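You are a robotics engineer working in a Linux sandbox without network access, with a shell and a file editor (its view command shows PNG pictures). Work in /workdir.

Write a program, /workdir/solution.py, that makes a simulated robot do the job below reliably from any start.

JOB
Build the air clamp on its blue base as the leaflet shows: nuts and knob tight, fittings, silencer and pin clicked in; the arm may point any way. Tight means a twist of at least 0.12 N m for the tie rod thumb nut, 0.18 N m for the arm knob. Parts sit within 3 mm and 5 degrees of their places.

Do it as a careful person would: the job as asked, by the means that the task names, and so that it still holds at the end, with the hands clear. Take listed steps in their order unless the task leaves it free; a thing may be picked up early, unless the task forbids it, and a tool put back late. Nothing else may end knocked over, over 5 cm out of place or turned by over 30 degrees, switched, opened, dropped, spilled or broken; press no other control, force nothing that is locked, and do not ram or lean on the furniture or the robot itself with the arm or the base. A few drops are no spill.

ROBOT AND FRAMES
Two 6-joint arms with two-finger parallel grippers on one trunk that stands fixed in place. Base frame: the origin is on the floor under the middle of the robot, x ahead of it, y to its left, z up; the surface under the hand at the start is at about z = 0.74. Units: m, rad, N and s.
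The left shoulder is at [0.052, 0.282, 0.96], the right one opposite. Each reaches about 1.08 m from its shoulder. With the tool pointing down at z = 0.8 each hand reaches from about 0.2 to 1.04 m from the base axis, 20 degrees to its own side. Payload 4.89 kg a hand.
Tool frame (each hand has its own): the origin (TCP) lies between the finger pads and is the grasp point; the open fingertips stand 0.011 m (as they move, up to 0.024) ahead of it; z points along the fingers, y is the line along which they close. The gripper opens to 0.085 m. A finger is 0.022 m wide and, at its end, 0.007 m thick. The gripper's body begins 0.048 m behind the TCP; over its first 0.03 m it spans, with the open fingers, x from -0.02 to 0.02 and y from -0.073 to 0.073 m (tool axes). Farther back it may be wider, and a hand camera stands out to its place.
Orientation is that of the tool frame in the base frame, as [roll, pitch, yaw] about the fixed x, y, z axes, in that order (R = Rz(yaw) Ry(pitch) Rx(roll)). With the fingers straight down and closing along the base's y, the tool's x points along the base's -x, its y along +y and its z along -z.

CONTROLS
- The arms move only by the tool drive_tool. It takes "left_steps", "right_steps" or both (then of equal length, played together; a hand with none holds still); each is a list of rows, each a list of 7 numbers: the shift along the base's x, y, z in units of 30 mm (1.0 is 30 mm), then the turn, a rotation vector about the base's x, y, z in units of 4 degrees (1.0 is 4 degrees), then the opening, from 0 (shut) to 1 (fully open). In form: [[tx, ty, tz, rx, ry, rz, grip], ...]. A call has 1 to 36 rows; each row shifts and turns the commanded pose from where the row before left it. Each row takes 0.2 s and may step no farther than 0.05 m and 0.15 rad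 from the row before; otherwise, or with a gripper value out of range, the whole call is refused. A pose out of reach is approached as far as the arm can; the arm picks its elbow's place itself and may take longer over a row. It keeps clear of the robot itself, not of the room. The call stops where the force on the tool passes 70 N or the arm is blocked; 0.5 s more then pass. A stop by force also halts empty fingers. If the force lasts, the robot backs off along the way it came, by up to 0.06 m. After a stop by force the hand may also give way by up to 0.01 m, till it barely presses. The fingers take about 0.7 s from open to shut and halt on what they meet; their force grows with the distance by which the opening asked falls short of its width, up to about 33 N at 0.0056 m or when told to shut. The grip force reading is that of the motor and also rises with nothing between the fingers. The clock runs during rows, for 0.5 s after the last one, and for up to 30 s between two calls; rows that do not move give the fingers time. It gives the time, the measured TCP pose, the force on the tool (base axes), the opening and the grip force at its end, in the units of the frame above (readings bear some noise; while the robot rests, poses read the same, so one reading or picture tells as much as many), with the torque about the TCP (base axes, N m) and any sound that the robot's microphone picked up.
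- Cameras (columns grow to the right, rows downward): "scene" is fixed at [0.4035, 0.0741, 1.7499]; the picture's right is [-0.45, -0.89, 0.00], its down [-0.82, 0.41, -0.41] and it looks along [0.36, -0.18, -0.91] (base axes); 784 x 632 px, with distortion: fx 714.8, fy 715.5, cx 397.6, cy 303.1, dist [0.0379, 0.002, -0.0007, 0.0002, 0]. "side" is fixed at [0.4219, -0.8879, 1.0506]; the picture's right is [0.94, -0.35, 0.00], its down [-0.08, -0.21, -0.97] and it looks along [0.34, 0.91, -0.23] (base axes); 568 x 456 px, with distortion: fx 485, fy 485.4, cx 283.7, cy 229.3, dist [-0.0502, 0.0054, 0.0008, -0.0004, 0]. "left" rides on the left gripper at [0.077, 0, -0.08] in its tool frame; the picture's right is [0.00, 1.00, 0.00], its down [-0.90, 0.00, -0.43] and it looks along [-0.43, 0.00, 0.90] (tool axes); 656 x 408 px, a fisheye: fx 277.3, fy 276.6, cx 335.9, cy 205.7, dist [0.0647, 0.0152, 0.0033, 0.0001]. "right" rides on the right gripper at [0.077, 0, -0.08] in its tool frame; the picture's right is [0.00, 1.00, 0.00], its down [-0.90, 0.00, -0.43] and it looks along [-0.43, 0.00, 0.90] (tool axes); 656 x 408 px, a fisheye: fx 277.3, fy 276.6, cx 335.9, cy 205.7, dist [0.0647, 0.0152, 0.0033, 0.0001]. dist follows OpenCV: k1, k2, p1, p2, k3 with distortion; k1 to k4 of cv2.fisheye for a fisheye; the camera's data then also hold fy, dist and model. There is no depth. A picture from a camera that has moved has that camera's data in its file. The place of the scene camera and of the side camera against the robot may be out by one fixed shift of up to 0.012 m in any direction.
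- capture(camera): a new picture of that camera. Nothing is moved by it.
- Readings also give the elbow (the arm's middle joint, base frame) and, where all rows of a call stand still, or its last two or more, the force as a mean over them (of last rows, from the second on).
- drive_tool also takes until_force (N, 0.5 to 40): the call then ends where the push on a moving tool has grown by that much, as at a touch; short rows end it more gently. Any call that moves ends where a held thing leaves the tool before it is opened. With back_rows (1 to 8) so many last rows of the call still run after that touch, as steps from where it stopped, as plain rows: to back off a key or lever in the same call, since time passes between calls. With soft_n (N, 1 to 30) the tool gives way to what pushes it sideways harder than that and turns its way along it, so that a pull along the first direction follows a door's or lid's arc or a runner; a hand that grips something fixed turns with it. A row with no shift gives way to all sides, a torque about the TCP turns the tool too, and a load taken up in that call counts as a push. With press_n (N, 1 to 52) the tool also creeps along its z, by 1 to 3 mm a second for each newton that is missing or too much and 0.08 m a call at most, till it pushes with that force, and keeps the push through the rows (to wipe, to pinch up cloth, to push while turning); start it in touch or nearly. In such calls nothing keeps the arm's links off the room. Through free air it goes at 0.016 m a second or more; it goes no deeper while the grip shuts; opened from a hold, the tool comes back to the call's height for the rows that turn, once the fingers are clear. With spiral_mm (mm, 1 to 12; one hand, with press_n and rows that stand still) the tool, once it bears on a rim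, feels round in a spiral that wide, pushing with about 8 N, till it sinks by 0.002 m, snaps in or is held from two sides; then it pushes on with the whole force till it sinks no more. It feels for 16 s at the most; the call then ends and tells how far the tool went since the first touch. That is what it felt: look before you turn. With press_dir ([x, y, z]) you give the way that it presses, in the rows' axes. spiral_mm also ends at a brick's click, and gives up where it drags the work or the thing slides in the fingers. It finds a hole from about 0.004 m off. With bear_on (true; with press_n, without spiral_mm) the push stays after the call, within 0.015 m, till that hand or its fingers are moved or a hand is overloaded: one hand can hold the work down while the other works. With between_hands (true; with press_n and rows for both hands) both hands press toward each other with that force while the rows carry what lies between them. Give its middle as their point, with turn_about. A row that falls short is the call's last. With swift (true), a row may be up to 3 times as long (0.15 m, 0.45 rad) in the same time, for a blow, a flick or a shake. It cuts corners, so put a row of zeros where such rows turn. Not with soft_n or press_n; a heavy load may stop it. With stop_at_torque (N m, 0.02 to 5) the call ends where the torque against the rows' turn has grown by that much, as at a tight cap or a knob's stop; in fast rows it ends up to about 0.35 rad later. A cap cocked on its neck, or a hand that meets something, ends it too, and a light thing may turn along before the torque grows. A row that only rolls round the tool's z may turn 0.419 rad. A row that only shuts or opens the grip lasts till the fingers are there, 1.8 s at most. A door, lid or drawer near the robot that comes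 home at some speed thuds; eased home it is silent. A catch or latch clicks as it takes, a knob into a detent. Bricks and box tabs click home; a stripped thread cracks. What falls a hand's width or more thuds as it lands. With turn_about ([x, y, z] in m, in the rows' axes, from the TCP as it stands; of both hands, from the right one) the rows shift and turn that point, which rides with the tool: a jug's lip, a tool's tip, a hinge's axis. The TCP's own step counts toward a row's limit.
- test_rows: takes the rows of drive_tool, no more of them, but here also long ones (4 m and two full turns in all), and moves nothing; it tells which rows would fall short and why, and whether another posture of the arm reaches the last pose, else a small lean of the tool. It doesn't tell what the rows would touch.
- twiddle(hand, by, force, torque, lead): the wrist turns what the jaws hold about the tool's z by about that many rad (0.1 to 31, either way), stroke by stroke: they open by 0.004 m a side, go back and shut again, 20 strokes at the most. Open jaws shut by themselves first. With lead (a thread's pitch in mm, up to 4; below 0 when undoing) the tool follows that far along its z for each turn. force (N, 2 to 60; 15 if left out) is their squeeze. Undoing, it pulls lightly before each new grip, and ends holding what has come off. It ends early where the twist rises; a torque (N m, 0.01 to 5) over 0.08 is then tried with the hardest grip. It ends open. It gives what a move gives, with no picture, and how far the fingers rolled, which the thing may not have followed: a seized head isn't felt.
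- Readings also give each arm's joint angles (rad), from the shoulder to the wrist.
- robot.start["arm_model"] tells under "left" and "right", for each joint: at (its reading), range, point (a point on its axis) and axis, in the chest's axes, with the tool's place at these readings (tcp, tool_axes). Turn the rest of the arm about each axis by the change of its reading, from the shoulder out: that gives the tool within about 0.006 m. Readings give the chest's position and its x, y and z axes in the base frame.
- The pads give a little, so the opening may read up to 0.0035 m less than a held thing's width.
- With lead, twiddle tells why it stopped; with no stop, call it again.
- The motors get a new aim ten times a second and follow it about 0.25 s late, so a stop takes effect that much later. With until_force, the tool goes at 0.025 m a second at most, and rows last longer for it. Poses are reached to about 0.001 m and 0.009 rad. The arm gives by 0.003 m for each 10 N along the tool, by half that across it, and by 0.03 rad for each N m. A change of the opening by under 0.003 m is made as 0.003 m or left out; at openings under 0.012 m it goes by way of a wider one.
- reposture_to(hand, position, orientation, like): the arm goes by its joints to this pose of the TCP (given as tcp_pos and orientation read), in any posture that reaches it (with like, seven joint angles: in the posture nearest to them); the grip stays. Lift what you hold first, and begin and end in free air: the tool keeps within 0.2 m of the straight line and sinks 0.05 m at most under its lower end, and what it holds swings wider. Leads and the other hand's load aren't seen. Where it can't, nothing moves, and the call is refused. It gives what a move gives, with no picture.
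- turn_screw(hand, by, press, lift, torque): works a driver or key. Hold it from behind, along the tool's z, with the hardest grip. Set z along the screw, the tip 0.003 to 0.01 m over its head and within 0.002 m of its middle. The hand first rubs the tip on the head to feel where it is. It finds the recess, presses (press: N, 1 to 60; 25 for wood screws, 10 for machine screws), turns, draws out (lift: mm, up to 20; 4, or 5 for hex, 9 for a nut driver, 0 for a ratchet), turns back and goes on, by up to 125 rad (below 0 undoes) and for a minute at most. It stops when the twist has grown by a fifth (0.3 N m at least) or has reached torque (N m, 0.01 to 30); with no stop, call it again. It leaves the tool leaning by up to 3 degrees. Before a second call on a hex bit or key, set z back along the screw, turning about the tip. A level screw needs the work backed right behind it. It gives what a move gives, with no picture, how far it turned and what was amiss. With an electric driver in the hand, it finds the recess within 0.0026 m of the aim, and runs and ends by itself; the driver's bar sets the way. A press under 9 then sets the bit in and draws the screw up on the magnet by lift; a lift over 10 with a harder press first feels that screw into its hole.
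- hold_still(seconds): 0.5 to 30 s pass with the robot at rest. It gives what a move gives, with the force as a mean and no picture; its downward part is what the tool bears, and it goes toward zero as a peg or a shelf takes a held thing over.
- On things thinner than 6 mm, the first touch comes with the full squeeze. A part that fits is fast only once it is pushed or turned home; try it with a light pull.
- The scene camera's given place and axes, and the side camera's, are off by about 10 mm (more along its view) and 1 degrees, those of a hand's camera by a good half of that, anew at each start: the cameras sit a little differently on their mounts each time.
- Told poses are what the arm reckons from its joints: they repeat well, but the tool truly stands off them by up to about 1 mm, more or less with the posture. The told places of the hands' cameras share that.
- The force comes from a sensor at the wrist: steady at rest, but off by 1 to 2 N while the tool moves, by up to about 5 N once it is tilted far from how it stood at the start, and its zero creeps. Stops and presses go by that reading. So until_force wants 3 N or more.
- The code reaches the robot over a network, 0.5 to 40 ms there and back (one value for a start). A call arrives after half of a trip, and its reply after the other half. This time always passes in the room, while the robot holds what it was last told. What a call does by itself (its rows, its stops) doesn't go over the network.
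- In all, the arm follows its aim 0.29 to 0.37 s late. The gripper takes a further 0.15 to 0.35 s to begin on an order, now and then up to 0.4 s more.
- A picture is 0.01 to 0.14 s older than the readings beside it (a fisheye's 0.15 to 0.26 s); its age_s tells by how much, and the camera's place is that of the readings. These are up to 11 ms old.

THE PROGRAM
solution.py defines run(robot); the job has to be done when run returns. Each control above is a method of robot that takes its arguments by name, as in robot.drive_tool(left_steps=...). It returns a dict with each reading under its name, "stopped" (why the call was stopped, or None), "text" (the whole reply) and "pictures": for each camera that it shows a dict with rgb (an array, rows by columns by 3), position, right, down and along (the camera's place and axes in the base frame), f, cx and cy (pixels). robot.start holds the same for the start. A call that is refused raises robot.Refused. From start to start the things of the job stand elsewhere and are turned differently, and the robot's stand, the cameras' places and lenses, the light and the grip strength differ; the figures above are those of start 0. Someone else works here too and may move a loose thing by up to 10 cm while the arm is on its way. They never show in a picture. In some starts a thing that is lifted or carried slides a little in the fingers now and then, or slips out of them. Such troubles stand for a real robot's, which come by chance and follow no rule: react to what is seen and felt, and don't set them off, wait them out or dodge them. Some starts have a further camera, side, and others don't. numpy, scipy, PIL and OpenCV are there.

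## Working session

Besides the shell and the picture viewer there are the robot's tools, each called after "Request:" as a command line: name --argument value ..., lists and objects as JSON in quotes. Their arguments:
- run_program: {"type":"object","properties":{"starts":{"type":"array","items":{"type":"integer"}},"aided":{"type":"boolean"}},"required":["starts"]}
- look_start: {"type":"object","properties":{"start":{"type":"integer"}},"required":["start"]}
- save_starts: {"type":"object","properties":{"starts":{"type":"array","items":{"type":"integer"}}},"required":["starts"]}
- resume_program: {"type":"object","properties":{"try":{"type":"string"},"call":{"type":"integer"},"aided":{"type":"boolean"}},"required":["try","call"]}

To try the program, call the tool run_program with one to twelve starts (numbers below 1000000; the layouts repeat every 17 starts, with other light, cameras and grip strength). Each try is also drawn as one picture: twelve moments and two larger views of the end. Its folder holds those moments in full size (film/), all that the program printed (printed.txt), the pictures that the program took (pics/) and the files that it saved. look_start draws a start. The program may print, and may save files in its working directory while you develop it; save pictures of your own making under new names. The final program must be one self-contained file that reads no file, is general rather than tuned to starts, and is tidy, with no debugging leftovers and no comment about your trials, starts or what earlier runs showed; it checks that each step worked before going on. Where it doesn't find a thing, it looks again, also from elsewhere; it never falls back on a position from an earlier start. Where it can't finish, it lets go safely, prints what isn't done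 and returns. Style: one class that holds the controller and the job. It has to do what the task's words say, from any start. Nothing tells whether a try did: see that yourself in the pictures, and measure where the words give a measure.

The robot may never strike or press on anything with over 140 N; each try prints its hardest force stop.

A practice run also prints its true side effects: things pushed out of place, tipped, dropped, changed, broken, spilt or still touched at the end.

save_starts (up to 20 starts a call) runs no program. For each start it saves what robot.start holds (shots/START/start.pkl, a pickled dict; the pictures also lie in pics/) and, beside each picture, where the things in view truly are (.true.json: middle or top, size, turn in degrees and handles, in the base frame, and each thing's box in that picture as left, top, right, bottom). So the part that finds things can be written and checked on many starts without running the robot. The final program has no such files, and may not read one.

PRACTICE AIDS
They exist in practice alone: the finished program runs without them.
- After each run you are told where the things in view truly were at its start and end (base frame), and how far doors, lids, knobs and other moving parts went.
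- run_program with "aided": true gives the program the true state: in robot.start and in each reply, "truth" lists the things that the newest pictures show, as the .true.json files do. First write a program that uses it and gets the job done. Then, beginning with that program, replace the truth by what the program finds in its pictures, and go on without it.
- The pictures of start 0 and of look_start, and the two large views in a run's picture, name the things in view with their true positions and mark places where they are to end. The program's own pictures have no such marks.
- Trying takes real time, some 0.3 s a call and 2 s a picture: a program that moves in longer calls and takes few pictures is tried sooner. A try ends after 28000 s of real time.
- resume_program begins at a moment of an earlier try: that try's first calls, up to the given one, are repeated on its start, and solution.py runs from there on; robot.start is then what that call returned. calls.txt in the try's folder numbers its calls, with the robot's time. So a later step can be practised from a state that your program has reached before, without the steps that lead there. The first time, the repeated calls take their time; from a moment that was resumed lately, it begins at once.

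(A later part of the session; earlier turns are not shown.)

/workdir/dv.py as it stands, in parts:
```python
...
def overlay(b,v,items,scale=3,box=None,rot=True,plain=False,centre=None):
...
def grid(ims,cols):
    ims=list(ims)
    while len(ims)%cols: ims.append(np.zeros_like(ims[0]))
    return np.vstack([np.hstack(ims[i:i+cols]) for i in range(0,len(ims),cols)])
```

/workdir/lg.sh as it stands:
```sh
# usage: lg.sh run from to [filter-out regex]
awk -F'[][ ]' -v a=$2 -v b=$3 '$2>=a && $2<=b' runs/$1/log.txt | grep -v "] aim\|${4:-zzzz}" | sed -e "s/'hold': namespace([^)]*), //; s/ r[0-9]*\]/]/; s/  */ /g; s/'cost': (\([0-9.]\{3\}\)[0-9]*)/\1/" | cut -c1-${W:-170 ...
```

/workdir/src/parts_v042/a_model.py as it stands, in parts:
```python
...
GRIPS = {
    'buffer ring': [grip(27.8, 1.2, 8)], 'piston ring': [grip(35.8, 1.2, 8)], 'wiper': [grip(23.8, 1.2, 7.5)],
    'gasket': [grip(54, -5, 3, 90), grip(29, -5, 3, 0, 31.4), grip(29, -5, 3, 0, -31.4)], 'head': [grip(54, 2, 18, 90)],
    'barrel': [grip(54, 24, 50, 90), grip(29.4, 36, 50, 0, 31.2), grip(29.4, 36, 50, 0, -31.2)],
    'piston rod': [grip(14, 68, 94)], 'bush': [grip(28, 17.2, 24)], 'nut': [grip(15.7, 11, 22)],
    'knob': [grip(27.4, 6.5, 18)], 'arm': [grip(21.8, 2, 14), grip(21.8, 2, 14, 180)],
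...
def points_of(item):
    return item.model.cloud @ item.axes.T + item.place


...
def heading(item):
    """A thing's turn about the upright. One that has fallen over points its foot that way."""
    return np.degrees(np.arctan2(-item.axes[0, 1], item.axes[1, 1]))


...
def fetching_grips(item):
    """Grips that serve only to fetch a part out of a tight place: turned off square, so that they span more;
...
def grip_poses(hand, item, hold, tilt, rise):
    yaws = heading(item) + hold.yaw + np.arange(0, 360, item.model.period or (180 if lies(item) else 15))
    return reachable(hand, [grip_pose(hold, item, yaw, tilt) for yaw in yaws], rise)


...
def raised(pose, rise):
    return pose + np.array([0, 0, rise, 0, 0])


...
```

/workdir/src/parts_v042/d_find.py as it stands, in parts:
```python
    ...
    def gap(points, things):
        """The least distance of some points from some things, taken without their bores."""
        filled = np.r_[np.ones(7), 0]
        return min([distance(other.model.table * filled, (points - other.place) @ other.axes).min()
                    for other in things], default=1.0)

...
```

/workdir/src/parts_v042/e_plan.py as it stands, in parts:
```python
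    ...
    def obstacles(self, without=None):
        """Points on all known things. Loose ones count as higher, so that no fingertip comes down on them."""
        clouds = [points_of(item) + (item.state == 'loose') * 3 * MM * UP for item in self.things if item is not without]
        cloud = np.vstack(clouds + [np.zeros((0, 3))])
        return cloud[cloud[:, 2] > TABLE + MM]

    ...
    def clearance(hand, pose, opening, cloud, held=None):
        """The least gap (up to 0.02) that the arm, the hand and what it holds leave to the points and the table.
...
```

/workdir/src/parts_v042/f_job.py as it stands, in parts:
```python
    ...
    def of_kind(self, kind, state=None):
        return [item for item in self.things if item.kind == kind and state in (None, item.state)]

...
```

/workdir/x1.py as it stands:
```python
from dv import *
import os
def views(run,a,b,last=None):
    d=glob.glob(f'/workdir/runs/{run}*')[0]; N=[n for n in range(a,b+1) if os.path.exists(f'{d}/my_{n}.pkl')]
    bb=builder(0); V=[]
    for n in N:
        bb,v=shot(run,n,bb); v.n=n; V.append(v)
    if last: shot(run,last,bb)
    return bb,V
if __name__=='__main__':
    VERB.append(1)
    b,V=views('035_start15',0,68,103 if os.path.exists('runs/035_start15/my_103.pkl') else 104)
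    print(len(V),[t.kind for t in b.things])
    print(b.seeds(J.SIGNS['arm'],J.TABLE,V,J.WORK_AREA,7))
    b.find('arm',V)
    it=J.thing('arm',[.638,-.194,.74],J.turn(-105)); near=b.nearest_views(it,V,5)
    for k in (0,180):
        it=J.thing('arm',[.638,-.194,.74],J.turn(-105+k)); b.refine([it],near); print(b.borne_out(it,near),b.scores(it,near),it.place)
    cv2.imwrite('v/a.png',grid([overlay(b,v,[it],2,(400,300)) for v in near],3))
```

Request:
run_program --starts '[66,67,68,69,70,71,72,73,74,75,79,90]' --aided true

```text
start 66: the program ran to its end; ended at 1578 s after 682 calls; force stops 0; side effects: none; picture: runs/042_start66/film.png
truly, at the start (base frame, m): cylinder gasket middle [0.81, 0.35, 0.755], turned -88.0 degrees; cylinder gasket middle [0.9, 0.347, 0.755], turned -95.0 degrees; buffer ring middle [0.935, 0.277, 0.744], turned -116.0 degrees; buffer ring middle [0.71, 0.355, 0.744], turned 111.0 degrees; cylinder barrel middle [0.855, 0.193, 0.765], turned 170.0 degrees; piston rod middle [0.97, 0.214, 0.8], turned 14.0 degrees; piston ring middle [0.737, 0.285, 0.744], turned -86.0 degrees; cylinder head middle [0.683, 0.134, 0.749], turned 90.0 degrees; rod bush middle [0.802, -0.11, 0.752], turned -155.0 degrees; rod wiper middle [0.879, -0.176, 0.744], turned -29.0 degrees; clamp arm middle [0.638, -0.194, 0.747], turned -105.0 degrees; tie rod thumb nut middle [0.823, -0.157, 0.751], turned 162.0 degrees; tie rod thumb nut middle [0.966, -0.158, 0.751], turned 27.0 degrees; tie rod thumb nut middle [0.949, -0.002, 0.751], turned 165.0 degrees; tie rod thumb nut middle [0.871, -0.324, 0.751], turned 31.0 degrees; arm knob middle [0.984, -0.05, 0.749], turned -82.0 degrees
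truly, at the end (base frame, m): cylinder gasket middle [0.864, 0.04, 0.82], turned -90.0 degrees; cylinder gasket middle [0.864, 0.04, 0.767], turned 90.0 degrees; buffer ring middle [0.865, 0.04, 0.8], turned -165.0 degrees; buffer ring middle [0.864, 0.04, 0.77], turned 30.0 degrees; cylinder barrel middle [0.864, 0.04, 0.794], turned 90.0 degrees; piston rod middle [0.865, 0.04, 0.834], turned -20.0 degrees; piston ring middle [0.865, 0.04, 0.792], turned -142.0 degrees; cylinder head middle [0.865, 0.04, 0.831], turned 90.0 degrees; rod bush middle [0.865, 0.039, 0.836], turned 169.0 degrees; rod wiper middle [0.864, 0.039, 0.852], turned 10.0 degrees; clamp arm middle [0.857, 0.011, 0.874], turned -104.0 degrees; tie rod thumb nut middle [0.883, 0.004, 0.851], turned -168.0 degrees; tie rod thumb nut middle [0.883, 0.076, 0.851], turned 36.0 degrees; tie rod thumb nut middle [0.845, 0.076, 0.851], turned 40.0 degrees; tie rod thumb nut middle [0.845, 0.004, 0.851], turned 39.0 degrees; arm knob middle [0.864, 0.038, 0.891], turned 133.0 degrees
8 195 TROUBLE the bush slipped out of the fingers
14 457 TROUBLE the arm is not where it was
The air clamp is built.
calls 682 real 2223 cpu 166

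start 67: the program ran to its end; ended at 1604 s after 729 calls; force stops 0; side effects: none; picture: runs/042_start67/film.png
truly, at the start (base frame, m): cylinder gasket middle [0.815, 0.201, 0.755], turned -89.0 degrees; cylinder gasket middle [0.903, 0.195, 0.755], turned -90.0 degrees; buffer ring middle [0.625, 0.073, 0.744], turned -47.0 degrees; buffer ring middle [0.773, 0.11, 0.744], turned -84.0 degrees; cylinder barrel middle [0.727, 0.007, 0.765], turned 91.0 degrees; piston rod middle [0.639, -0.03, 0.8], turned 77.0 degrees; piston ring middle [0.755, 0.281, 0.744], turned -92.0 degrees; cylinder head middle [0.866, 0.057, 0.749], turned -120.0 degrees; rod bush middle [0.986, -0.048, 0.752], turned -53.0 degrees; rod wiper middle [0.72, -0.236, 0.744], turned 101.0 degrees; clamp arm middle [0.66, -0.298, 0.747], turned -67.0 degrees; tie rod thumb nut middle [0.808, -0.28, 0.751], turned 47.0 degrees; tie rod thumb nut middle [0.863, -0.308, 0.751], turned 141.0 degrees; tie rod thumb nut middle [0.719, -0.545, 0.751], turned 62.0 degrees; tie rod thumb nut middle [0.882, -0.468, 0.751], turned 102.0 degrees; arm knob middle [0.738, -0.173, 0.749], turned 52.0 degrees
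truly, at the end (base frame, m): cylinder gasket middle [0.864, -0.11, 0.767], turned -90.0 degrees; cylinder gasket middle [0.865, -0.11, 0.82], turned -90.0 degrees; buffer ring middle [0.864, -0.11, 0.77], turned -4.0 degrees; buffer ring middle [0.864, -0.11, 0.8], turned -160.0 degrees; cylinder barrel middle [0.864, -0.11, 0.794], turned 90.0 degrees; piston rod middle [0.864, -0.11, 0.834], turned 2.0 degrees; piston ring middle [0.864, -0.11, 0.792], turned 180.0 degrees; cylinder head middle [0.864, -0.11, 0.831], turned -90.0 degrees; rod bush middle [0.864, -0.11, 0.836], turned -11.0 degrees; rod wiper middle [0.864, -0.109, 0.852], turned 119.0 degrees; clamp arm middle [0.86, -0.08, 0.874], turned 98.0 degrees; tie rod thumb nut middle [0.845, -0.146, 0.851], turned 66.0 degrees; tie rod thumb nut middle [0.883, -0.146, 0.851], turned 94.0 degrees; tie rod thumb nut middle [0.845, -0.074, 0.851], turned 45.0 degrees; tie rod thumb nut middle [0.883, -0.074, 0.851], turned 126.0 degrees; arm knob middle [0.864, -0.109, 0.891], turned -72.0 degrees
13 387 TROUBLE the nut slipped out of the fingers
13 437 TROUBLE the nut is upside down
The air clamp is built.
calls 729 real 2221 cpu 143

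start 68: the program ran to its end; ended at 811 s after 333 calls; force stops 0; side effects: none; picture: runs/042_start68/film.png
truly, at the start (base frame, m): cylinder gasket middle [0.825, 0.247, 0.755], turned -92.0 degrees; cylinder gasket middle [0.903, 0.245, 0.755], turned -90.0 degrees; buffer ring middle [0.736, 0.09, 0.744], turned -37.0 degrees; buffer ring middle [0.63, 0.153, 0.744], turned 147.0 degrees; cylinder barrel middle [0.958, 0.075, 0.765], turned 2.0 degrees; piston rod middle [0.707, 0.227, 0.8], turned -149.0 degrees; piston ring middle [0.705, 0.35, 0.744], turned -165.0 degrees; cylinder head middle [0.853, 0.108, 0.749], turned -98.0 degrees; rod bush middle [0.664, -0.24, 0.752], turned 20.0 degrees; rod wiper middle [0.987, -0.031, 0.744], turned -34.0 degrees; clamp arm middle [0.797, -0.211, 0.747], turned -179.0 degrees; tie rod thumb nut middle [0.931, -0.275, 0.751], turned 171.0 degrees; tie rod thumb nut middle [0.631, -0.3, 0.751], turned 36.0 degrees; tie rod thumb nut middle [0.886, -0.211, 0.751], turned 114.0 degrees; tie rod thumb nut middle [0.663, -0.033, 0.751], turned 170.0 degrees; arm knob middle [0.804, -0.463, 0.749], turned 21.0 degrees
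truly, at the end (base frame, m): cylinder gasket middle [0.865, -0.06, 0.767], turned 90.0 degrees; cylinder gasket middle [0.88, 0.075, 0.756], turned -100.0 degrees; buffer ring middle [0.864, -0.06, 0.77], turned -11.0 degrees; buffer ring middle [0.864, -0.06, 0.8], turned 112.0 degrees; cylinder barrel middle [0.864, -0.06, 0.794], turned -90.0 degrees; piston rod middle [0.864, -0.06, 0.834], turned -178.0 degrees; piston ring middle [0.864, -0.06, 0.792], turned 89.0 degrees; cylinder head middle [0.853, 0.108, 0.749], turned -98.0 degrees; rod bush middle [0.664, -0.24, 0.752], turned 20.0 degrees; rod wiper middle [0.72, -0.075, 0.744], turned 116.0 degrees; clamp arm middle [0.797, -0.211, 0.747], turned -179.0 degrees; tie rod thumb nut middle [0.931, -0.275, 0.751], turned 171.0 degrees; tie rod thumb nut middle [0.631, -0.3, 0.751], turned 36.0 degrees; tie rod thumb nut middle [0.886, -0.211, 0.751], turned 114.0 degrees; tie rod thumb nut middle [0.663, -0.033, 0.751], turned 170.0 degrees; arm knob middle [0.804, -0.463, 0.749], turned 21.0 degrees
1 95 TROUBLE the gasket slipped out of the fingers
4 238 TROUBLE the piston ring slipped out of the fingers
6 288 TROUBLE no gasket can be taken
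6 290 TROUBLE no gasket can be taken
6 298 TROUBLE no gasket can be taken
6 306 TROUBLE no gasket can be taken
6 314 TROUBLE no gasket can be taken
6 322 TROUBLE no gasket can be taken
6 330 TROUBLE no gasket can be taken
Stopped, as no gasket can be taken. Not done: gasket, head, bush, wiper, nut, nut, nut, nut, arm, knob, silencer, fitting, fitting, pin
calls 333 real 884 cpu 137

start 69: the program ran to its end; ended at 1441 s after 648 calls; force stops 0; side effects: none; picture: runs/042_start69/film.png
truly, at the start (base frame, m): cylinder gasket middle [0.815, 0.345, 0.755], turned -90.0 degrees; cylinder gasket middle [0.903, 0.345, 0.755], turned -90.0 degrees; buffer ring middle [0.744, 0.342, 0.744], turned 173.0 degrees; buffer ring middle [0.642, 0.314, 0.744], turned 91.0 degrees; cylinder barrel middle [0.973, 0.146, 0.765], turned -90.0 degrees; piston rod middle [0.71, 0.235, 0.8], turned 62.0 degrees; piston ring middle [0.96, 0.258, 0.744], turned 150.0 degrees; cylinder head middle [0.823, 0.221, 0.749], turned 53.0 degrees; rod bush middle [0.93, -0.118, 0.752], turned 53.0 degrees; rod wiper middle [0.798, -0.091, 0.744], turned 89.0 degrees; clamp arm middle [0.682, 0.107, 0.747], turned 24.0 degrees; tie rod thumb nut middle [0.748, -0.063, 0.751], turned 18.0 degrees; tie rod thumb nut middle [0.668, -0.357, 0.751], turned -120.0 degrees; tie rod thumb nut middle [0.912, -0.2, 0.751], turned -14.0 degrees; tie rod thumb nut middle [0.706, -0.057, 0.751], turned 63.0 degrees; arm knob middle [0.655, -0.07, 0.749], turned -26.0 degrees
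truly, at the end (base frame, m): cylinder gasket middle [0.864, 0.039, 0.767], turned 90.0 degrees; cylinder gasket middle [0.864, 0.039, 0.82], turned -91.0 degrees; buffer ring middle [0.863, 0.039, 0.8], turned 78.0 degrees; buffer ring middle [0.864, 0.04, 0.77], turned 14.0 degrees; cylinder barrel middle [0.864, 0.039, 0.794], turned -91.0 degrees; piston rod middle [0.864, 0.039, 0.834], turned -17.0 degrees; piston ring middle [0.863, 0.04, 0.792], turned 67.0 degrees; cylinder head middle [0.864, 0.039, 0.831], turned -90.0 degrees; rod bush middle [0.863, 0.039, 0.836], turned 78.0 degrees; rod wiper middle [0.863, 0.038, 0.852], turned 104.0 degrees; clamp arm middle [0.858, 0.01, 0.875], turned -101.0 degrees; tie rod thumb nut middle [0.883, 0.003, 0.851], turned -3.0 degrees; tie rod thumb nut middle [0.845, 0.075, 0.851], turned -140.0 degrees; tie rod thumb nut middle [0.883, 0.075, 0.851], turned -5.0 degrees; tie rod thumb nut middle [0.845, 0.003, 0.851], turned 108.0 degrees; arm knob middle [0.864, 0.038, 0.891], turned -132.0 degrees
The air clamp is built.
calls 648 real 2010 cpu 111

start 70: the program ran to its end; ended at 1625 s after 732 calls; force stops 0; side effects: none; picture: runs/042_start70/film.png
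truly, at the start (base frame, m): cylinder gasket middle [0.813, 0.197, 0.755], turned -97.0 degrees; cylinder gasket middle [0.906, 0.19, 0.755], turned -94.0 degrees; buffer ring middle [0.715, 0.246, 0.744], turned 103.0 degrees; buffer ring middle [0.736, 0.159, 0.744], turned 39.0 degrees; cylinder barrel middle [1.034, 0.213, 0.765], turned 141.0 degrees; piston rod middle [0.831, -0.005, 0.8], turned 101.0 degrees; piston ring middle [0.686, 0.022, 0.744], turned 178.0 degrees; cylinder head middle [0.65, 0.104, 0.749], turned -174.0 degrees; rod bush middle [0.691, -0.164, 0.752], turned 17.0 degrees; rod wiper middle [0.913, -0.246, 0.744], turned -149.0 degrees; clamp arm middle [0.752, -0.236, 0.747], turned -36.0 degrees; tie rod thumb nut middle [0.836, 0.111, 0.751], turned -7.0 degrees; tie rod thumb nut middle [0.657, -0.205, 0.751], turned -96.0 degrees; tie rod thumb nut middle [0.641, -0.477, 0.751], turned -160.0 degrees; tie rod thumb nut middle [0.907, -0.415, 0.751], turned -85.0 degrees; arm knob middle [0.643, -0.304, 0.749], turned 163.0 degrees
truly, at the end (base frame, m): cylinder gasket middle [0.862, -0.104, 0.767], turned -89.0 degrees; cylinder gasket middle [0.862, -0.104, 0.82], turned -91.0 degrees; buffer ring middle [0.863, -0.104, 0.8], turned 65.0 degrees; buffer ring middle [0.862, -0.104, 0.77], turned 83.0 degrees; cylinder barrel middle [0.862, -0.104, 0.794], turned 90.0 degrees; piston rod middle [0.862, -0.104, 0.834], turned 92.0 degrees; piston ring middle [0.862, -0.104, 0.792], turned 157.0 degrees; cylinder head middle [0.863, -0.105, 0.831], turned -90.0 degrees; rod bush middle [0.862, -0.104, 0.836], turned 11.0 degrees; rod wiper middle [0.862, -0.104, 0.852], turned -134.0 degrees; clamp arm middle [0.859,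 -0.075, 0.875], turned 97.0 degrees; tie rod thumb nut middle [0.843, -0.068, 0.851], turned -59.0 degrees; tie rod thumb nut middle [0.881, -0.068, 0.851], turned -74.0 degrees; tie rod thumb nut middle [0.843, -0.14, 0.851], turned -132.0 degrees; tie rod thumb nut middle [0.881, -0.14, 0.851], turned -117.0 degrees; arm knob middle [0.862, -0.104, 0.891], turned 59.0 degrees
12 348 TROUBLE the nut is not where it was
13 429 TROUBLE the nut slipped out of the fingers
16 599 TROUBLE the silencer slipped out of the fingers
The air clamp is built.
calls 732 real 2218 cpu 149

start 71: the program ran to its end; ended at 862 s after 359 calls; force stops 0; side effects: none; picture: runs/042_start71/film.png
truly, at the start (base frame, m): cylinder gasket middle [0.815, 0.345, 0.755], turned -90.0 degrees; cylinder gasket middle [0.902, 0.34, 0.755], turned -92.0 degrees; buffer ring middle [0.69, 0.363, 0.744], turned -178.0 degrees; buffer ring middle [0.979, 0.41, 0.744], turned -80.0 degrees; cylinder barrel middle [0.943, 0.207, 0.765], turned -169.0 degrees; piston rod middle [0.698, -0.062, 0.8], turned 105.0 degrees; piston ring middle [0.674, 0.25, 0.744], turned 157.0 degrees; cylinder head middle [0.695, 0.137, 0.749], turned -85.0 degrees; rod bush middle [0.843, -0.12, 0.752], turned -52.0 degrees; rod wiper middle [0.657, -0.22, 0.744], turned -26.0 degrees; clamp arm middle [0.891, -0.266, 0.747], turned -147.0 degrees; tie rod thumb nut middle [0.627, -0.045, 0.751], turned -135.0 degrees; tie rod thumb nut middle [0.741, -0.358, 0.751], turned -100.0 degrees; tie rod thumb nut middle [0.703, 0.032, 0.751], turned -167.0 degrees; tie rod thumb nut middle [1.06, -0.235, 0.751], turned -107.0 degrees; arm knob middle [0.665, -0.283, 0.749], turned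 58.0 degrees
truly, at the end (base frame, m): cylinder gasket middle [0.864, 0.04, 0.82], turned 90.0 degrees; cylinder gasket middle [0.864, 0.04, 0.767], turned 90.0 degrees; buffer ring middle [0.864, 0.039, 0.77], turned 107.0 degrees; buffer ring middle [0.864, 0.04, 0.8], turned -87.0 degrees; cylinder barrel middle [0.864, 0.04, 0.794], turned 90.0 degrees; piston rod middle [0.864, 0.04, 0.834], turned 120.0 degrees; piston ring middle [0.864, 0.04, 0.792], turned 142.0 degrees; cylinder head middle [0.752, 0.097, 0.749], turned -103.0 degrees; rod bush middle [0.843, -0.12, 0.752], turned -52.0 degrees; rod wiper middle [0.657, -0.22, 0.744], turned -26.0 degrees; clamp arm middle [0.891, -0.266, 0.747], turned -147.0 degrees; tie rod thumb nut middle [0.627, -0.045, 0.751], turned -135.0 degrees; tie rod thumb nut middle [0.741, -0.358, 0.751], turned -100.0 degrees; tie rod thumb nut middle [0.703, 0.032, 0.751], turned -167.0 degrees; tie rod thumb nut middle [1.06, -0.235, 0.751], turned -107.0 degrees; arm knob middle [0.665, -0.283, 0.749], turned 58.0 degrees
6 171 TROUBLE the gasket slipped out of the fingers
7 205 TROUBLE the head slipped out of the fingers
7 297 TROUBLE the fingers missed the head
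7 324 TROUBLE no head can be taken
7 332 TROUBLE no head can be taken
7 340 TROUBLE no head can be taken
7 348 TROUBLE no head can be taken
7 356 TROUBLE no head can be taken
Stopped, as no head can be taken. Not done: head, bush, wiper, nut, nut, nut, nut, arm, knob, silencer, fitting, fitting, pin
calls 359 real 925 cpu 149

start 72: the program ran to its end; ended at 1569 s after 694 calls; force stops 0; side effects: none; picture: runs/042_start72/film.png
truly, at the start (base frame, m): cylinder gasket middle [0.815, 0.245, 0.755], turned -90.0 degrees; cylinder gasket middle [0.899, 0.24, 0.755], turned -89.0 degrees; buffer ring middle [0.616, -0.037, 0.744], turned -145.0 degrees; buffer ring middle [0.722, 0.078, 0.744], turned 156.0 degrees; cylinder barrel middle [0.965, 0.118, 0.765], turned 55.0 degrees; piston rod middle [0.648, 0.09, 0.8], turned 145.0 degrees; piston ring middle [0.794, 0.094, 0.744], turned -28.0 degrees; cylinder head middle [0.902, -0.213, 0.749], turned 117.0 degrees; rod bush middle [0.646, -0.152, 0.752], turned -82.0 degrees; rod wiper middle [0.801, -0.276, 0.744], turned -6.0 degrees; clamp arm middle [0.995, -0.095, 0.747], turned -115.0 degrees; tie rod thumb nut middle [0.622, -0.299, 0.751], turned -35.0 degrees; tie rod thumb nut middle [0.709, -0.085, 0.751], turned -121.0 degrees; tie rod thumb nut middle [0.84, -0.44, 0.751], turned -25.0 degrees; tie rod thumb nut middle [0.74, -0.049, 0.751], turned 168.0 degrees; arm knob middle [0.987, -0.249, 0.749], turned 145.0 degrees
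truly, at the end (base frame, m): cylinder gasket middle [0.864, -0.061, 0.767], turned 89.0 degrees; cylinder gasket middle [0.864, -0.062, 0.82], turned -90.0 degrees; buffer ring middle [0.864, -0.062, 0.8], turned 162.0 degrees; buffer ring middle [0.864, -0.062, 0.77], turned -143.0 degrees; cylinder barrel middle [0.864, -0.062, 0.794], turned 90.0 degrees; piston rod middle [0.864, -0.062, 0.834], turned 94.0 degrees; piston ring middle [0.864, -0.063, 0.792], turned -81.0 degrees; cylinder head middle [0.864, -0.062, 0.831], turned 89.0 degrees; rod bush middle [0.864, -0.062, 0.836], turned -79.0 degrees; rod wiper middle [0.864, -0.062, 0.852], turned 41.0 degrees; clamp arm middle [0.859, -0.033, 0.875], turned 99.0 degrees; tie rod thumb nut middle [0.844, -0.098, 0.851], turned -18.0 degrees; tie rod thumb nut middle [0.882, -0.098, 0.851], turned 175.0 degrees; tie rod thumb nut middle [0.883, -0.026, 0.851], turned 3.0 degrees; tie rod thumb nut middle [0.845, -0.026, 0.851], turned 105.0 degrees; arm knob middle [0.864, -0.062, 0.891], turned 34.0 degrees
0 80 TROUBLE the buffer ring slipped out of the fingers
1 114 TROUBLE the gasket slipped out of the fingers
3 161 TROUBLE the piston rod slipped out of the fingers
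The air clamp is built.
calls 694 real 2208 cpu 146

start 73: the program ran to its end; ended at 1558 s after 686 calls; force stops 0; side effects: none; picture: runs/042_start73/film.png
truly, at the start (base frame, m): cylinder gasket middle [0.815, 0.145, 0.755], turned -90.0 degrees; cylinder gasket middle [0.901, 0.144, 0.755], turned -90.0 degrees; buffer ring middle [0.637, 0.265, 0.744], turned -45.0 degrees; buffer ring middle [1.001, -0.083, 0.744], turned 1.0 degrees; cylinder barrel middle [1.043, 0.12, 0.765], turned -81.0 degrees; piston rod middle [0.704, 0.006, 0.8], turned -161.0 degrees; piston ring middle [0.847, 0.265, 0.744], turned 74.0 degrees; cylinder head middle [0.805, 0.014, 0.749], turned 82.0 degrees; rod bush middle [0.67, -0.574, 0.752], turned 142.0 degrees; rod wiper middle [0.676, -0.339, 0.744], turned 141.0 degrees; clamp arm middle [0.688, -0.207, 0.747], turned -122.0 degrees; tie rod thumb nut middle [0.662, -0.455, 0.751], turned -163.0 degrees; tie rod thumb nut middle [0.726, -0.297, 0.751], turned -19.0 degrees; tie rod thumb nut middle [1.01, -0.199, 0.751], turned 86.0 degrees; tie rod thumb nut middle [0.621, -0.424, 0.751], turned 20.0 degrees; arm knob middle [0.711, -0.078, 0.749], turned 96.0 degrees
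truly, at the end (base frame, m): cylinder gasket middle [0.864, -0.16, 0.82], turned -90.0 degrees; cylinder gasket middle [0.864, -0.16, 0.767], turned -90.0 degrees; buffer ring middle [0.864, -0.16, 0.77], turned 11.0 degrees; buffer ring middle [0.864, -0.161, 0.8], turned 16.0 degrees; cylinder barrel middle [0.864, -0.16, 0.794], turned -90.0 degrees; piston rod middle [0.864, -0.16, 0.834], turned -180.0 degrees; piston ring middle [0.864, -0.161, 0.792], turned 48.0 degrees; cylinder head middle [0.864, -0.16, 0.831], turned 90.0 degrees; rod bush middle [0.864, -0.16, 0.836], turned -168.0 degrees; rod wiper middle [0.864, -0.16, 0.852], turned 156.0 degrees; clamp arm middle [0.861, -0.131, 0.875], turned 96.0 degrees; tie rod thumb nut middle [0.883, -0.124, 0.851], turned -147.0 degrees; tie rod thumb nut middle [0.845, -0.196, 0.851], turned -5.0 degrees; tie rod thumb nut middle [0.845, -0.124, 0.851], turned 60.0 degrees; tie rod thumb nut middle [0.883, -0.196, 0.851], turned -13.0 degrees; arm knob middle [0.864, -0.16, 0.891], turned -32.0 degrees
0 75 TROUBLE the fingers missed the buffer ring
1 110 TROUBLE the gasket slipped out of the fingers
The air clamp is built.
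calls 686 real 2124 cpu 122

start 74: the program ran to its end; ended at 1401 s after 620 calls; force stops 0; side effects: none; picture: runs/042_start74/film.png
truly, at the start (base frame, m): cylinder gasket middle [0.818, 0.148, 0.755], turned -94.0 degrees; cylinder gasket middle [0.904, 0.143, 0.755], turned -88.0 degrees; buffer ring middle [0.875, -0.039, 0.744], turned 138.0 degrees; buffer ring middle [1.053, 0.207, 0.744], turned -170.0 degrees; cylinder barrel middle [0.761, -0.019, 0.765], turned 117.0 degrees; piston rod middle [0.804, -0.347, 0.8], turned 158.0 degrees; piston ring middle [0.831, 0.236, 0.744], turned 108.0 degrees; cylinder head middle [0.682, -0.192, 0.749], turned -117.0 degrees; rod bush middle [0.911, -0.381, 0.752], turned -118.0 degrees; rod wiper middle [0.618, -0.47, 0.744], turned 11.0 degrees; clamp arm middle [0.673, -0.306, 0.747], turned -96.0 degrees; tie rod thumb nut middle [1.028, -0.502, 0.751], turned 22.0 degrees; tie rod thumb nut middle [0.799, -0.51, 0.751], turned 22.0 degrees; tie rod thumb nut middle [0.803, -0.454, 0.751], turned 130.0 degrees; tie rod thumb nut middle [1.006, -0.441, 0.751], turned -10.0 degrees; arm knob middle [0.639, -0.419, 0.749], turned 45.0 degrees
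truly, at the end (base frame, m): cylinder gasket middle [0.864, -0.159, 0.767], turned -90.0 degrees; cylinder gasket middle [0.865, -0.16, 0.82], turned -90.0 degrees; buffer ring middle [0.864, -0.16, 0.77], turned -166.0 degrees; buffer ring middle [0.864, -0.159, 0.8], turned -166.0 degrees; cylinder barrel middle [0.864, -0.159, 0.794], turned -90.0 degrees; piston rod middle [0.864, -0.159, 0.834], turned 180.0 degrees; piston ring middle [0.864, -0.159, 0.792], turned 89.0 degrees; cylinder head middle [0.864, -0.16, 0.831], turned -90.0 degrees; rod bush middle [0.864, -0.159, 0.836], turned -102.0 degrees; rod wiper middle [0.864, -0.159, 0.852], turned 41.0 degrees; clamp arm middle [0.861, -0.13, 0.875], turned 96.0 degrees; tie rod thumb nut middle [0.845, -0.124, 0.851], turned 1.0 degrees; tie rod thumb nut middle [0.883, -0.196, 0.851], turned -9.0 degrees; tie rod thumb nut middle [0.845, -0.196, 0.851], turned 161.0 degrees; tie rod thumb nut middle [0.883, -0.124, 0.851], turned 2.0 degrees; arm knob middle [0.864, -0.159, 0.891], turned -34.0 degrees
The air clamp is built.
calls 620 real 1951 cpu 104

start 75: the program ran to its end; ended at 1805 s after 758 calls; force stops 0; side effects: none; picture: runs/042_start75/film.png
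truly, at the start (base frame, m): cylinder gasket middle [0.813, 0.347, 0.755], turned -94.0 degrees; cylinder gasket middle [0.903, 0.349, 0.755], turned -91.0 degrees; buffer ring middle [0.818, 0.259, 0.744], turned -100.0 degrees; buffer ring middle [0.676, 0.354, 0.744], turned 121.0 degrees; cylinder barrel middle [0.987, 0.292, 0.765], turned -81.0 degrees; piston rod middle [0.89, 0.434, 0.8], turned 91.0 degrees; piston ring middle [0.777, 0.17, 0.744], turned 176.0 degrees; cylinder head middle [0.736, 0.079, 0.749], turned 77.0 degrees; rod bush middle [0.65, -0.295, 0.752], turned 9.0 degrees; rod wiper middle [0.658, 0.055, 0.744], turned 30.0 degrees; clamp arm middle [0.746, -0.05, 0.747], turned 87.0 degrees; tie rod thumb nut middle [0.929, 0.183, 0.751], turned -24.0 degrees; tie rod thumb nut middle [0.625, -0.142, 0.751], turned 103.0 degrees; tie rod thumb nut middle [0.935, -0.202, 0.751], turned 113.0 degrees; tie rod thumb nut middle [0.88, -0.152, 0.751], turned 33.0 degrees; arm knob middle [0.866, -0.253, 0.749], turned 33.0 degrees
truly, at the end (base frame, m): cylinder gasket middle [0.864, 0.04, 0.767], turned 90.0 degrees; cylinder gasket middle [0.864, 0.04, 0.82], turned -90.0 degrees; buffer ring middle [0.864, 0.04, 0.77], turned -175.0 degrees; buffer ring middle [0.864, 0.04, 0.8], turned 120.0 degrees; cylinder barrel middle [0.864, 0.04, 0.794], turned -90.0 degrees; piston rod middle [0.864, 0.039, 0.834], turned 72.0 degrees; piston ring middle [0.864, 0.041, 0.792], turned -172.0 degrees; cylinder head middle [0.864, 0.039, 0.831], turned 90.0 degrees; rod bush middle [0.864, 0.039, 0.836], turned 56.0 degrees; rod wiper middle [0.864, 0.039, 0.852], turned 39.0 degrees; clamp arm middle [0.858, 0.01, 0.874], turned -102.0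 degrees; tie rod thumb nut middle [0.883, 0.004, 0.851], turned -69.0 degrees; tie rod thumb nut middle [0.845, 0.004, 0.851], turned 128.0 degrees; tie rod thumb nut middle [0.883, 0.076, 0.851], turned 125.0 degrees; tie rod thumb nut middle [0.845, 0.076, 0.851], turned 1.0 degrees; arm knob middle [0.864, 0.038, 0.891], turned -51.0 degrees
7 172 TROUBLE the head is not where it was
10 237 TROUBLE the nut slipped out of the fingers
The air clamp is built.
calls 758 real 2416 cpu 216

start 79: the program ran to its end; ended at 1638 s after 727 calls; force stops 0; side effects: none; picture: runs/042_start79/film.png
truly, at the start (base frame, m): cylinder gasket middle [0.815, 0.245, 0.755], turned -90.0 degrees; cylinder gasket middle [0.904, 0.241, 0.755], turned -91.0 degrees; buffer ring middle [0.89, 0.064, 0.744], turned -128.0 degrees; buffer ring middle [0.767, 0.336, 0.744], turned 175.0 degrees; cylinder barrel middle [0.771, 0.115, 0.765], turned -1.0 degrees; piston rod middle [0.984, 0.097, 0.8], turned -35.0 degrees; piston ring middle [0.689, -0.011, 0.744], turned 52.0 degrees; cylinder head middle [0.665, -0.102, 0.749], turned 145.0 degrees; rod bush middle [0.952, -0.234, 0.752], turned 26.0 degrees; rod wiper middle [0.741, 0.058, 0.744], turned 2.0 degrees; clamp arm middle [0.725, 0.219, 0.747], turned 105.0 degrees; tie rod thumb nut middle [0.898, -0.323, 0.751], turned -20.0 degrees; tie rod thumb nut middle [0.627, -0.379, 0.751], turned 51.0 degrees; tie rod thumb nut middle [0.803, -0.48, 0.751], turned -46.0 degrees; tie rod thumb nut middle [0.677, -0.298, 0.751], turned 42.0 degrees; arm knob middle [0.848, -0.207, 0.749], turned 88.0 degrees
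truly, at the end (base frame, m): cylinder gasket middle [0.864, -0.061, 0.82], turned -90.0 degrees; cylinder gasket middle [0.863, -0.06, 0.767], turned 90.0 degrees; buffer ring middle [0.864, -0.061, 0.8], turned -178.0 degrees; buffer ring middle [0.864, -0.061, 0.77], turned -153.0 degrees; cylinder barrel middle [0.864, -0.061, 0.794], turned 90.0 degrees; piston rod middle [0.864, -0.061, 0.834], turned -89.0 degrees; piston ring middle [0.864, -0.062, 0.792], turned -13.0 degrees; cylinder head middle [0.864, -0.061, 0.831], turned 89.0 degrees; rod bush middle [0.864, -0.06, 0.836], turned 32.0 degrees; rod wiper middle [0.864, -0.06, 0.852], turned -8.0 degrees; clamp arm middle [0.861, -0.031, 0.875], turned 97.0 degrees; tie rod thumb nut middle [0.883, -0.025, 0.851], turned -10.0 degrees; tie rod thumb nut middle [0.845, -0.024, 0.851], turned 18.0 degrees; tie rod thumb nut middle [0.845, -0.096, 0.851], turned -4.0 degrees; tie rod thumb nut middle [0.883, -0.097, 0.851], turned -8.0 degrees; arm knob middle [0.864, -0.06, 0.891], turned -28.0 degrees
0 83 TROUBLE the buffer ring is not where it was
1 117 TROUBLE the gasket slipped out of the fingers
17 603 TROUBLE the fitting slipped out of the fingers
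The air clamp is built.
calls 727 real 2264 cpu 173

start 90: the program ran to its end; ended at 1439 s after 655 calls; force stops 0; side effects: none; picture: runs/042_start90/film.png
truly, at the start (base frame, m): cylinder gasket middle [0.815, 0.145, 0.755], turned -90.0 degrees; cylinder gasket middle [0.901, 0.143, 0.755], turned -90.0 degrees; buffer ring middle [0.637, 0.264, 0.744], turned -45.0 degrees; buffer ring middle [1.001, -0.083, 0.744], turned 1.0 degrees; cylinder barrel middle [1.043, 0.119, 0.765], turned -81.0 degrees; piston rod middle [0.704, 0.006, 0.8], turned -161.0 degrees; piston ring middle [0.847, 0.264, 0.744], turned 74.0 degrees; cylinder head middle [0.805, 0.014, 0.749], turned 82.0 degrees; rod bush middle [0.67, -0.575, 0.752], turned 142.0 degrees; rod wiper middle [0.675, -0.34, 0.744], turned 141.0 degrees; clamp arm middle [0.688, -0.207, 0.747], turned -122.0 degrees; tie rod thumb nut middle [0.662, -0.456, 0.751], turned -163.0 degrees; tie rod thumb nut middle [0.726, -0.297, 0.751], turned -19.0 degrees; tie rod thumb nut middle [1.01, -0.199, 0.751], turned 86.0 degrees; tie rod thumb nut middle [0.621, -0.424, 0.751], turned 20.0 degrees; arm knob middle [0.711, -0.078, 0.749], turned 96.0 degrees
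truly, at the end (base frame, m): cylinder gasket middle [0.865, -0.16, 0.767], turned -90.0 degrees; cylinder gasket middle [0.864, -0.161, 0.82], turned -90.0 degrees; buffer ring middle [0.864, -0.16, 0.77], turned 0.0 degrees; buffer ring middle [0.864, -0.161, 0.8], turned 15.0 degrees; cylinder barrel middle [0.864, -0.16, 0.794], turned -90.0 degrees; piston rod middle [0.864, -0.16, 0.834], turned -179.0 degrees; piston ring middle [0.864, -0.161, 0.792], turned 48.0 degrees; cylinder head middle [0.865, -0.161, 0.831], turned 90.0 degrees; rod bush middle [0.864, -0.16, 0.836], turned -169.0 degrees; rod wiper middle [0.864, -0.16, 0.852], turned 161.0 degrees; clamp arm middle [0.86, -0.131, 0.875], turned 97.0 degrees; tie rod thumb nut middle [0.883, -0.124, 0.851], turned -146.0 degrees; tie rod thumb nut middle [0.883, -0.196, 0.851], turned -70.0 degrees; tie rod thumb nut middle [0.845, -0.124, 0.851], turned 51.0 degrees; tie rod thumb nut middle [0.845, -0.196, 0.851], turned 50.0 degrees; arm knob middle [0.864, -0.16, 0.891], turned -32.0 degrees
7 195 TROUBLE the head slipped out of the fingers
The air clamp is built.
calls 655 real 2000 cpu 113
```

```bash
cd /workdir; for d in runs/042_*; do echo $d $(grep -c "slipped out" $d/log.txt) forced: $(grep "FORCED" $d/log.txt | cut -d' ' -f6,7 | tr '\n' ','); done; W=230 ./lg.sh 042_start68 85 300 "truth-est\|slide\|gripped\|touch\|press\|spiral\|CALL"; echo;  W=230 ./lg.sh 042_start71 195 330 "truth-est\|slide\|touch\|press\|spiral\|CALL"
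```

```text
runs/042_start66 1 forced: bush 8,
runs/042_start67 1 forced:
runs/042_start68 2 forced: gasket 15,
runs/042_start69 0 forced:
runs/042_start70 2 forced: nut 3,silencer 8,
runs/042_start71 2 forced: gasket 5,head 13,
runs/042_start72 3 forced: buffer ring,gasket 12,
runs/042_start73 1 forced: gasket 10,
runs/042_start74 0 forced:
runs/042_start75 1 forced: nut 12,
runs/042_start79 2 forced: gasket 13,fitting 9,
runs/042_start90 1 forced: head 10,
[86 210s] confirm gasket 3.06 [ 0.035 -0.171 -0. ] -0.01
[91 218s] FORCED DROP gasket 15 23
[95 226s] LOST gasket [0.873 0.011 0.869] [([0.825, 0.247, 0.755], -92.0, 0), ([0.881, 0.076, 0.756], -100.0, 28)]
[95 226s] TROUBLE the gasket slipped out of the fingers
[103 243s] fallen gasket [((0.67), ([880., 77., 741.]), 0)]
[109 264s] fallen gasket [((0.65), ([880., 76., 741.]), 0)]
[142 330s] fallen gasket [((1.02), ([880., 79., 741.]), 0)]
[148 361s] fallen gasket [((0.68), ([883., 79., 741.]), 0)]
[182 434s] fallen gasket [((1.98), ([881., 76., 753.]), 22)]
[182 434s] plan gasket [0.825 0.247 0.754] 3.59 left take [ 0.825 0.247 0.771 -91.651 -16. ] put [ 0.864 -0.06 0.783 89.97 -16. ] 41.33 aside 0.00
[185 459s] confirm gasket 3.05 [0.306 0.013 0. ] -1.62
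[198 486s] follow base 1 [-0.197 0.307 0. ] 0.21 2.21
[198 486s] seated gasket -1.50 4.00
[198 486s] === STEP 2 barrel MB 388
[198 486s] plan barrel [0.958 0.075 0.74 ] 2.14 left take [ 0.952 0.075 0.786 1.884 18. ] put [ 0.864 -0.054 0.815 -90.03 18. ] 11.34 aside 0.00
[200 493s] confirm barrel 2.07 [-0.024 -0.033 -0. ] -88.25
[212 516s] follow barrel 1 [ 0.667 -0.463 -0. ] -0.40 2.81
[212 516s] seated barrel 0.00 2.61
[212 516s] === STEP 3 piston rod MB 388
[212 516s] plan piston rod [0.708 0.226 0.74 ] 0.80 right take [ 0.706 0.224 0.833 45.002 7. ] put [ 0.861 -0.061 0.867 14.97 7. ] 0 aside 0.00
[215 531s] confirm piston rod 2.03 [0.151 0.483 0. ] 0.00
[228 557s] follow barrel 1 [ 0.127 -0.199 -0. ] -0.55 1.80
[228 557s] === STEP 4 piston ring MB 388
[228 557s] plan piston ring [0.706 0.35 0.74 ] 2.56 left take [ 0.706 0.35 0.766 0.003 14. ] put [ 0.865 -0.06 0.814 -30.03 14. ] 45.92 aside 0.00
[231 567s] confirm piston ring 2.12 [ 0.105 0.181 -0. ] 0.00
[238 578s] LOST piston ring [0.783 0.148 0.795] [([0.757, 0.206, 0.744], 116.0, 180)]
[238 578s] TROUBLE the piston ring slipped out of the fingers
[246 593s] confirm head 2.57 [ 0.114 -0.324 0. ] -7.95
[246 593s] fallen piston ring [((2.82), ([758., 206., 744.]), 0)]
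[246 593s] plan piston ring [0.758 0.206 0.74 ] 2.23 right take [ 0.756 0.204 0.765 44.999 5. ] put [ 0.862 -0.061 0.813 14.97 5. ] 47.28 aside 0.00
[249 612s] confirm piston ring 2.87 [-0.29 0.313 -0. ] -0.00
[261 633s] follow barrel 1 [ 0.266 0.021 -0. ] -0.48 1.87
[261 633s] seated piston ring 1.50 3.52
[261 633s] === STEP 5 buffer ring MB 388
[261 633s] plan buffer ring [0.63 0.153 0.74 ] 1.26 right take [ 0.63 0.153 0.765 30.005 0. ] put [ 0.864 -0.06 0.821 14.97 0. ] 39.39 aside 0.00
[263 639s] confirm buffer ring 2.89 [-0.269 0.212 0. ] 0.01
[275 659s] follow barrel 1 [ 0.065 -0.141 -0. ] -0.63 1.79
[275 659s] seated buffer ring 0.00 3.44
[275 659s] === STEP 6 gasket MB 388
[275 659s] plan wiper [ 0.987 -0.031 0.74 ] 4.72 right take [ 0.985 -0.033 0.767 -135. -28. ] put None 0 aside 0.00
[278 673s] confirm wiper 2.90 [-0.383 -0.204 0. ] 0.00
[283 680s] set down wiper [ 0.724 -0.074 0.768 14.97 -28. ] [0. 0. 1.] 0
[288 699s] TROUBLE no gasket can be taken
[290 704s] TROUBLE no gasket can be taken
[298 722s] follow barrel 3 [0.231 0.103 0. ] -0.39 2.31
[298 722s] TROUBLE no gasket can be taken

[196 448s] confirm head 3.17 [ 0.399 0.01 -0. ] 4.44
[199 453s] gripped head 54.10 54.00
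[201 455s] FORCED DROP head 13 17
[205 462s] LOST head [0.83 0.06 0.906] [([0.782, 0.093, 0.763], -105.0, 36)]
[205 462s] TROUBLE the head slipped out of the fingers
[207 464s] route -0.01
[211 479s] fallen head []
[244 543s] fallen head [((1.08), ([776., 95., 769.]), 11)]
[250 570s] fallen head []
[284 644s] fallen head [((0.75), ([774., 94., 769.]), 8)]
[290 675s] fallen head [((1.0), ([775., 96., 771.]), 5)]
[290 675s] plan head [0.776 0.096 0.762] 4.34 left take [ 0.777 0.106 0.785 76.467 -52. ] put [ 0.864 0.051 0.845 90.013 -52. ] 0 aside 0.00
[293 695s] confirm head 0.79 [-1.485 0.356 -0. ] -14.23
[296 700s] gripped head 0.00 54.00
[297 700s] LOST head [0.774 0.096 0.762] [([0.752, 0.097, 0.749], -103.0, 0)]
[297 700s] TROUBLE the fingers missed the head
[305 720s] confirm pin 0.01 [-0.146 -2.829 -0. ] -0.00
[306 720s] LOST pin [0.766 0.132 0.74 ] []
[306 720s] fallen head [((2.97), ([752., 98., 749.]), 0)]
[312 740s] fallen pin [((1.11), ([737., 255., 749.]), 81), ((0.37), ([738., 287., 749.]), 81)]
[318 764s] fallen pin [((1.12), ([737., 257., 747.]), 88)]
[324 787s] follow barrel 3 [-0.27 0.42 -0. ] 0.27 0.86
[324 787s] TROUBLE no head can be taken
```

```bash
cd /workdir && cat > a8.py <<'E'
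from x1 import *
ims=[]
for run,a,bb_,kind in (('042_start71',318,324,'head'),('042_start68',290,298,'gasket')):
    b,V=views(run,a,bb_); it=b.of_kind(kind,'loose')[0]; print(it.place,J.heading(it),it.axes[2])
    for t in b.things:
        if t is not it and b.gap(J.points_of(t),[it])<.06: print('  ',t.kind,(t.place*1000).round(),t.state,round(J.heading(t)))
    ims+=[overlay(b,v,[it],1.5,(500,400)) for v in V[:3]]
    cloud=np.vstack([b.obstacles(it),J.points_of(it)]); R=[]
    for hold in J.GRIPS[kind]+J.fetching_grips(it):
        r=[]
        for hand in J.SIDE:
            for tilt in J.TILTS:
                for c,p in J.grip_poses(hand,it,hold,tilt,.015):
                    r.append((round(min(b.clearance(hand,J.raised(p,x),hold.span+.013,cloud)*1000 for x in (0,.012,.03)),1),hand,tilt,round(p[3])))
        print(round(hold.yaw),hold.low,hold.aside,[tuple(map(str,x)) for x in sorted(r)[::-1][:2]])
cv2.imwrite('v/a.png',grid(ims,3))
E
python a8.py
```

```text
Traceback (most recent call last):
  File "/workdir/a8.py", line 4, in <module>
    b,V=views(run,a,bb_); it=b.of_kind(kind,'loose')[0]; print(it.place,J.heading(it),it.axes[2])
                             ~~~~~~~~~~~~~~~~~~~~~~~^^^
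IndexError: list index out of range
```

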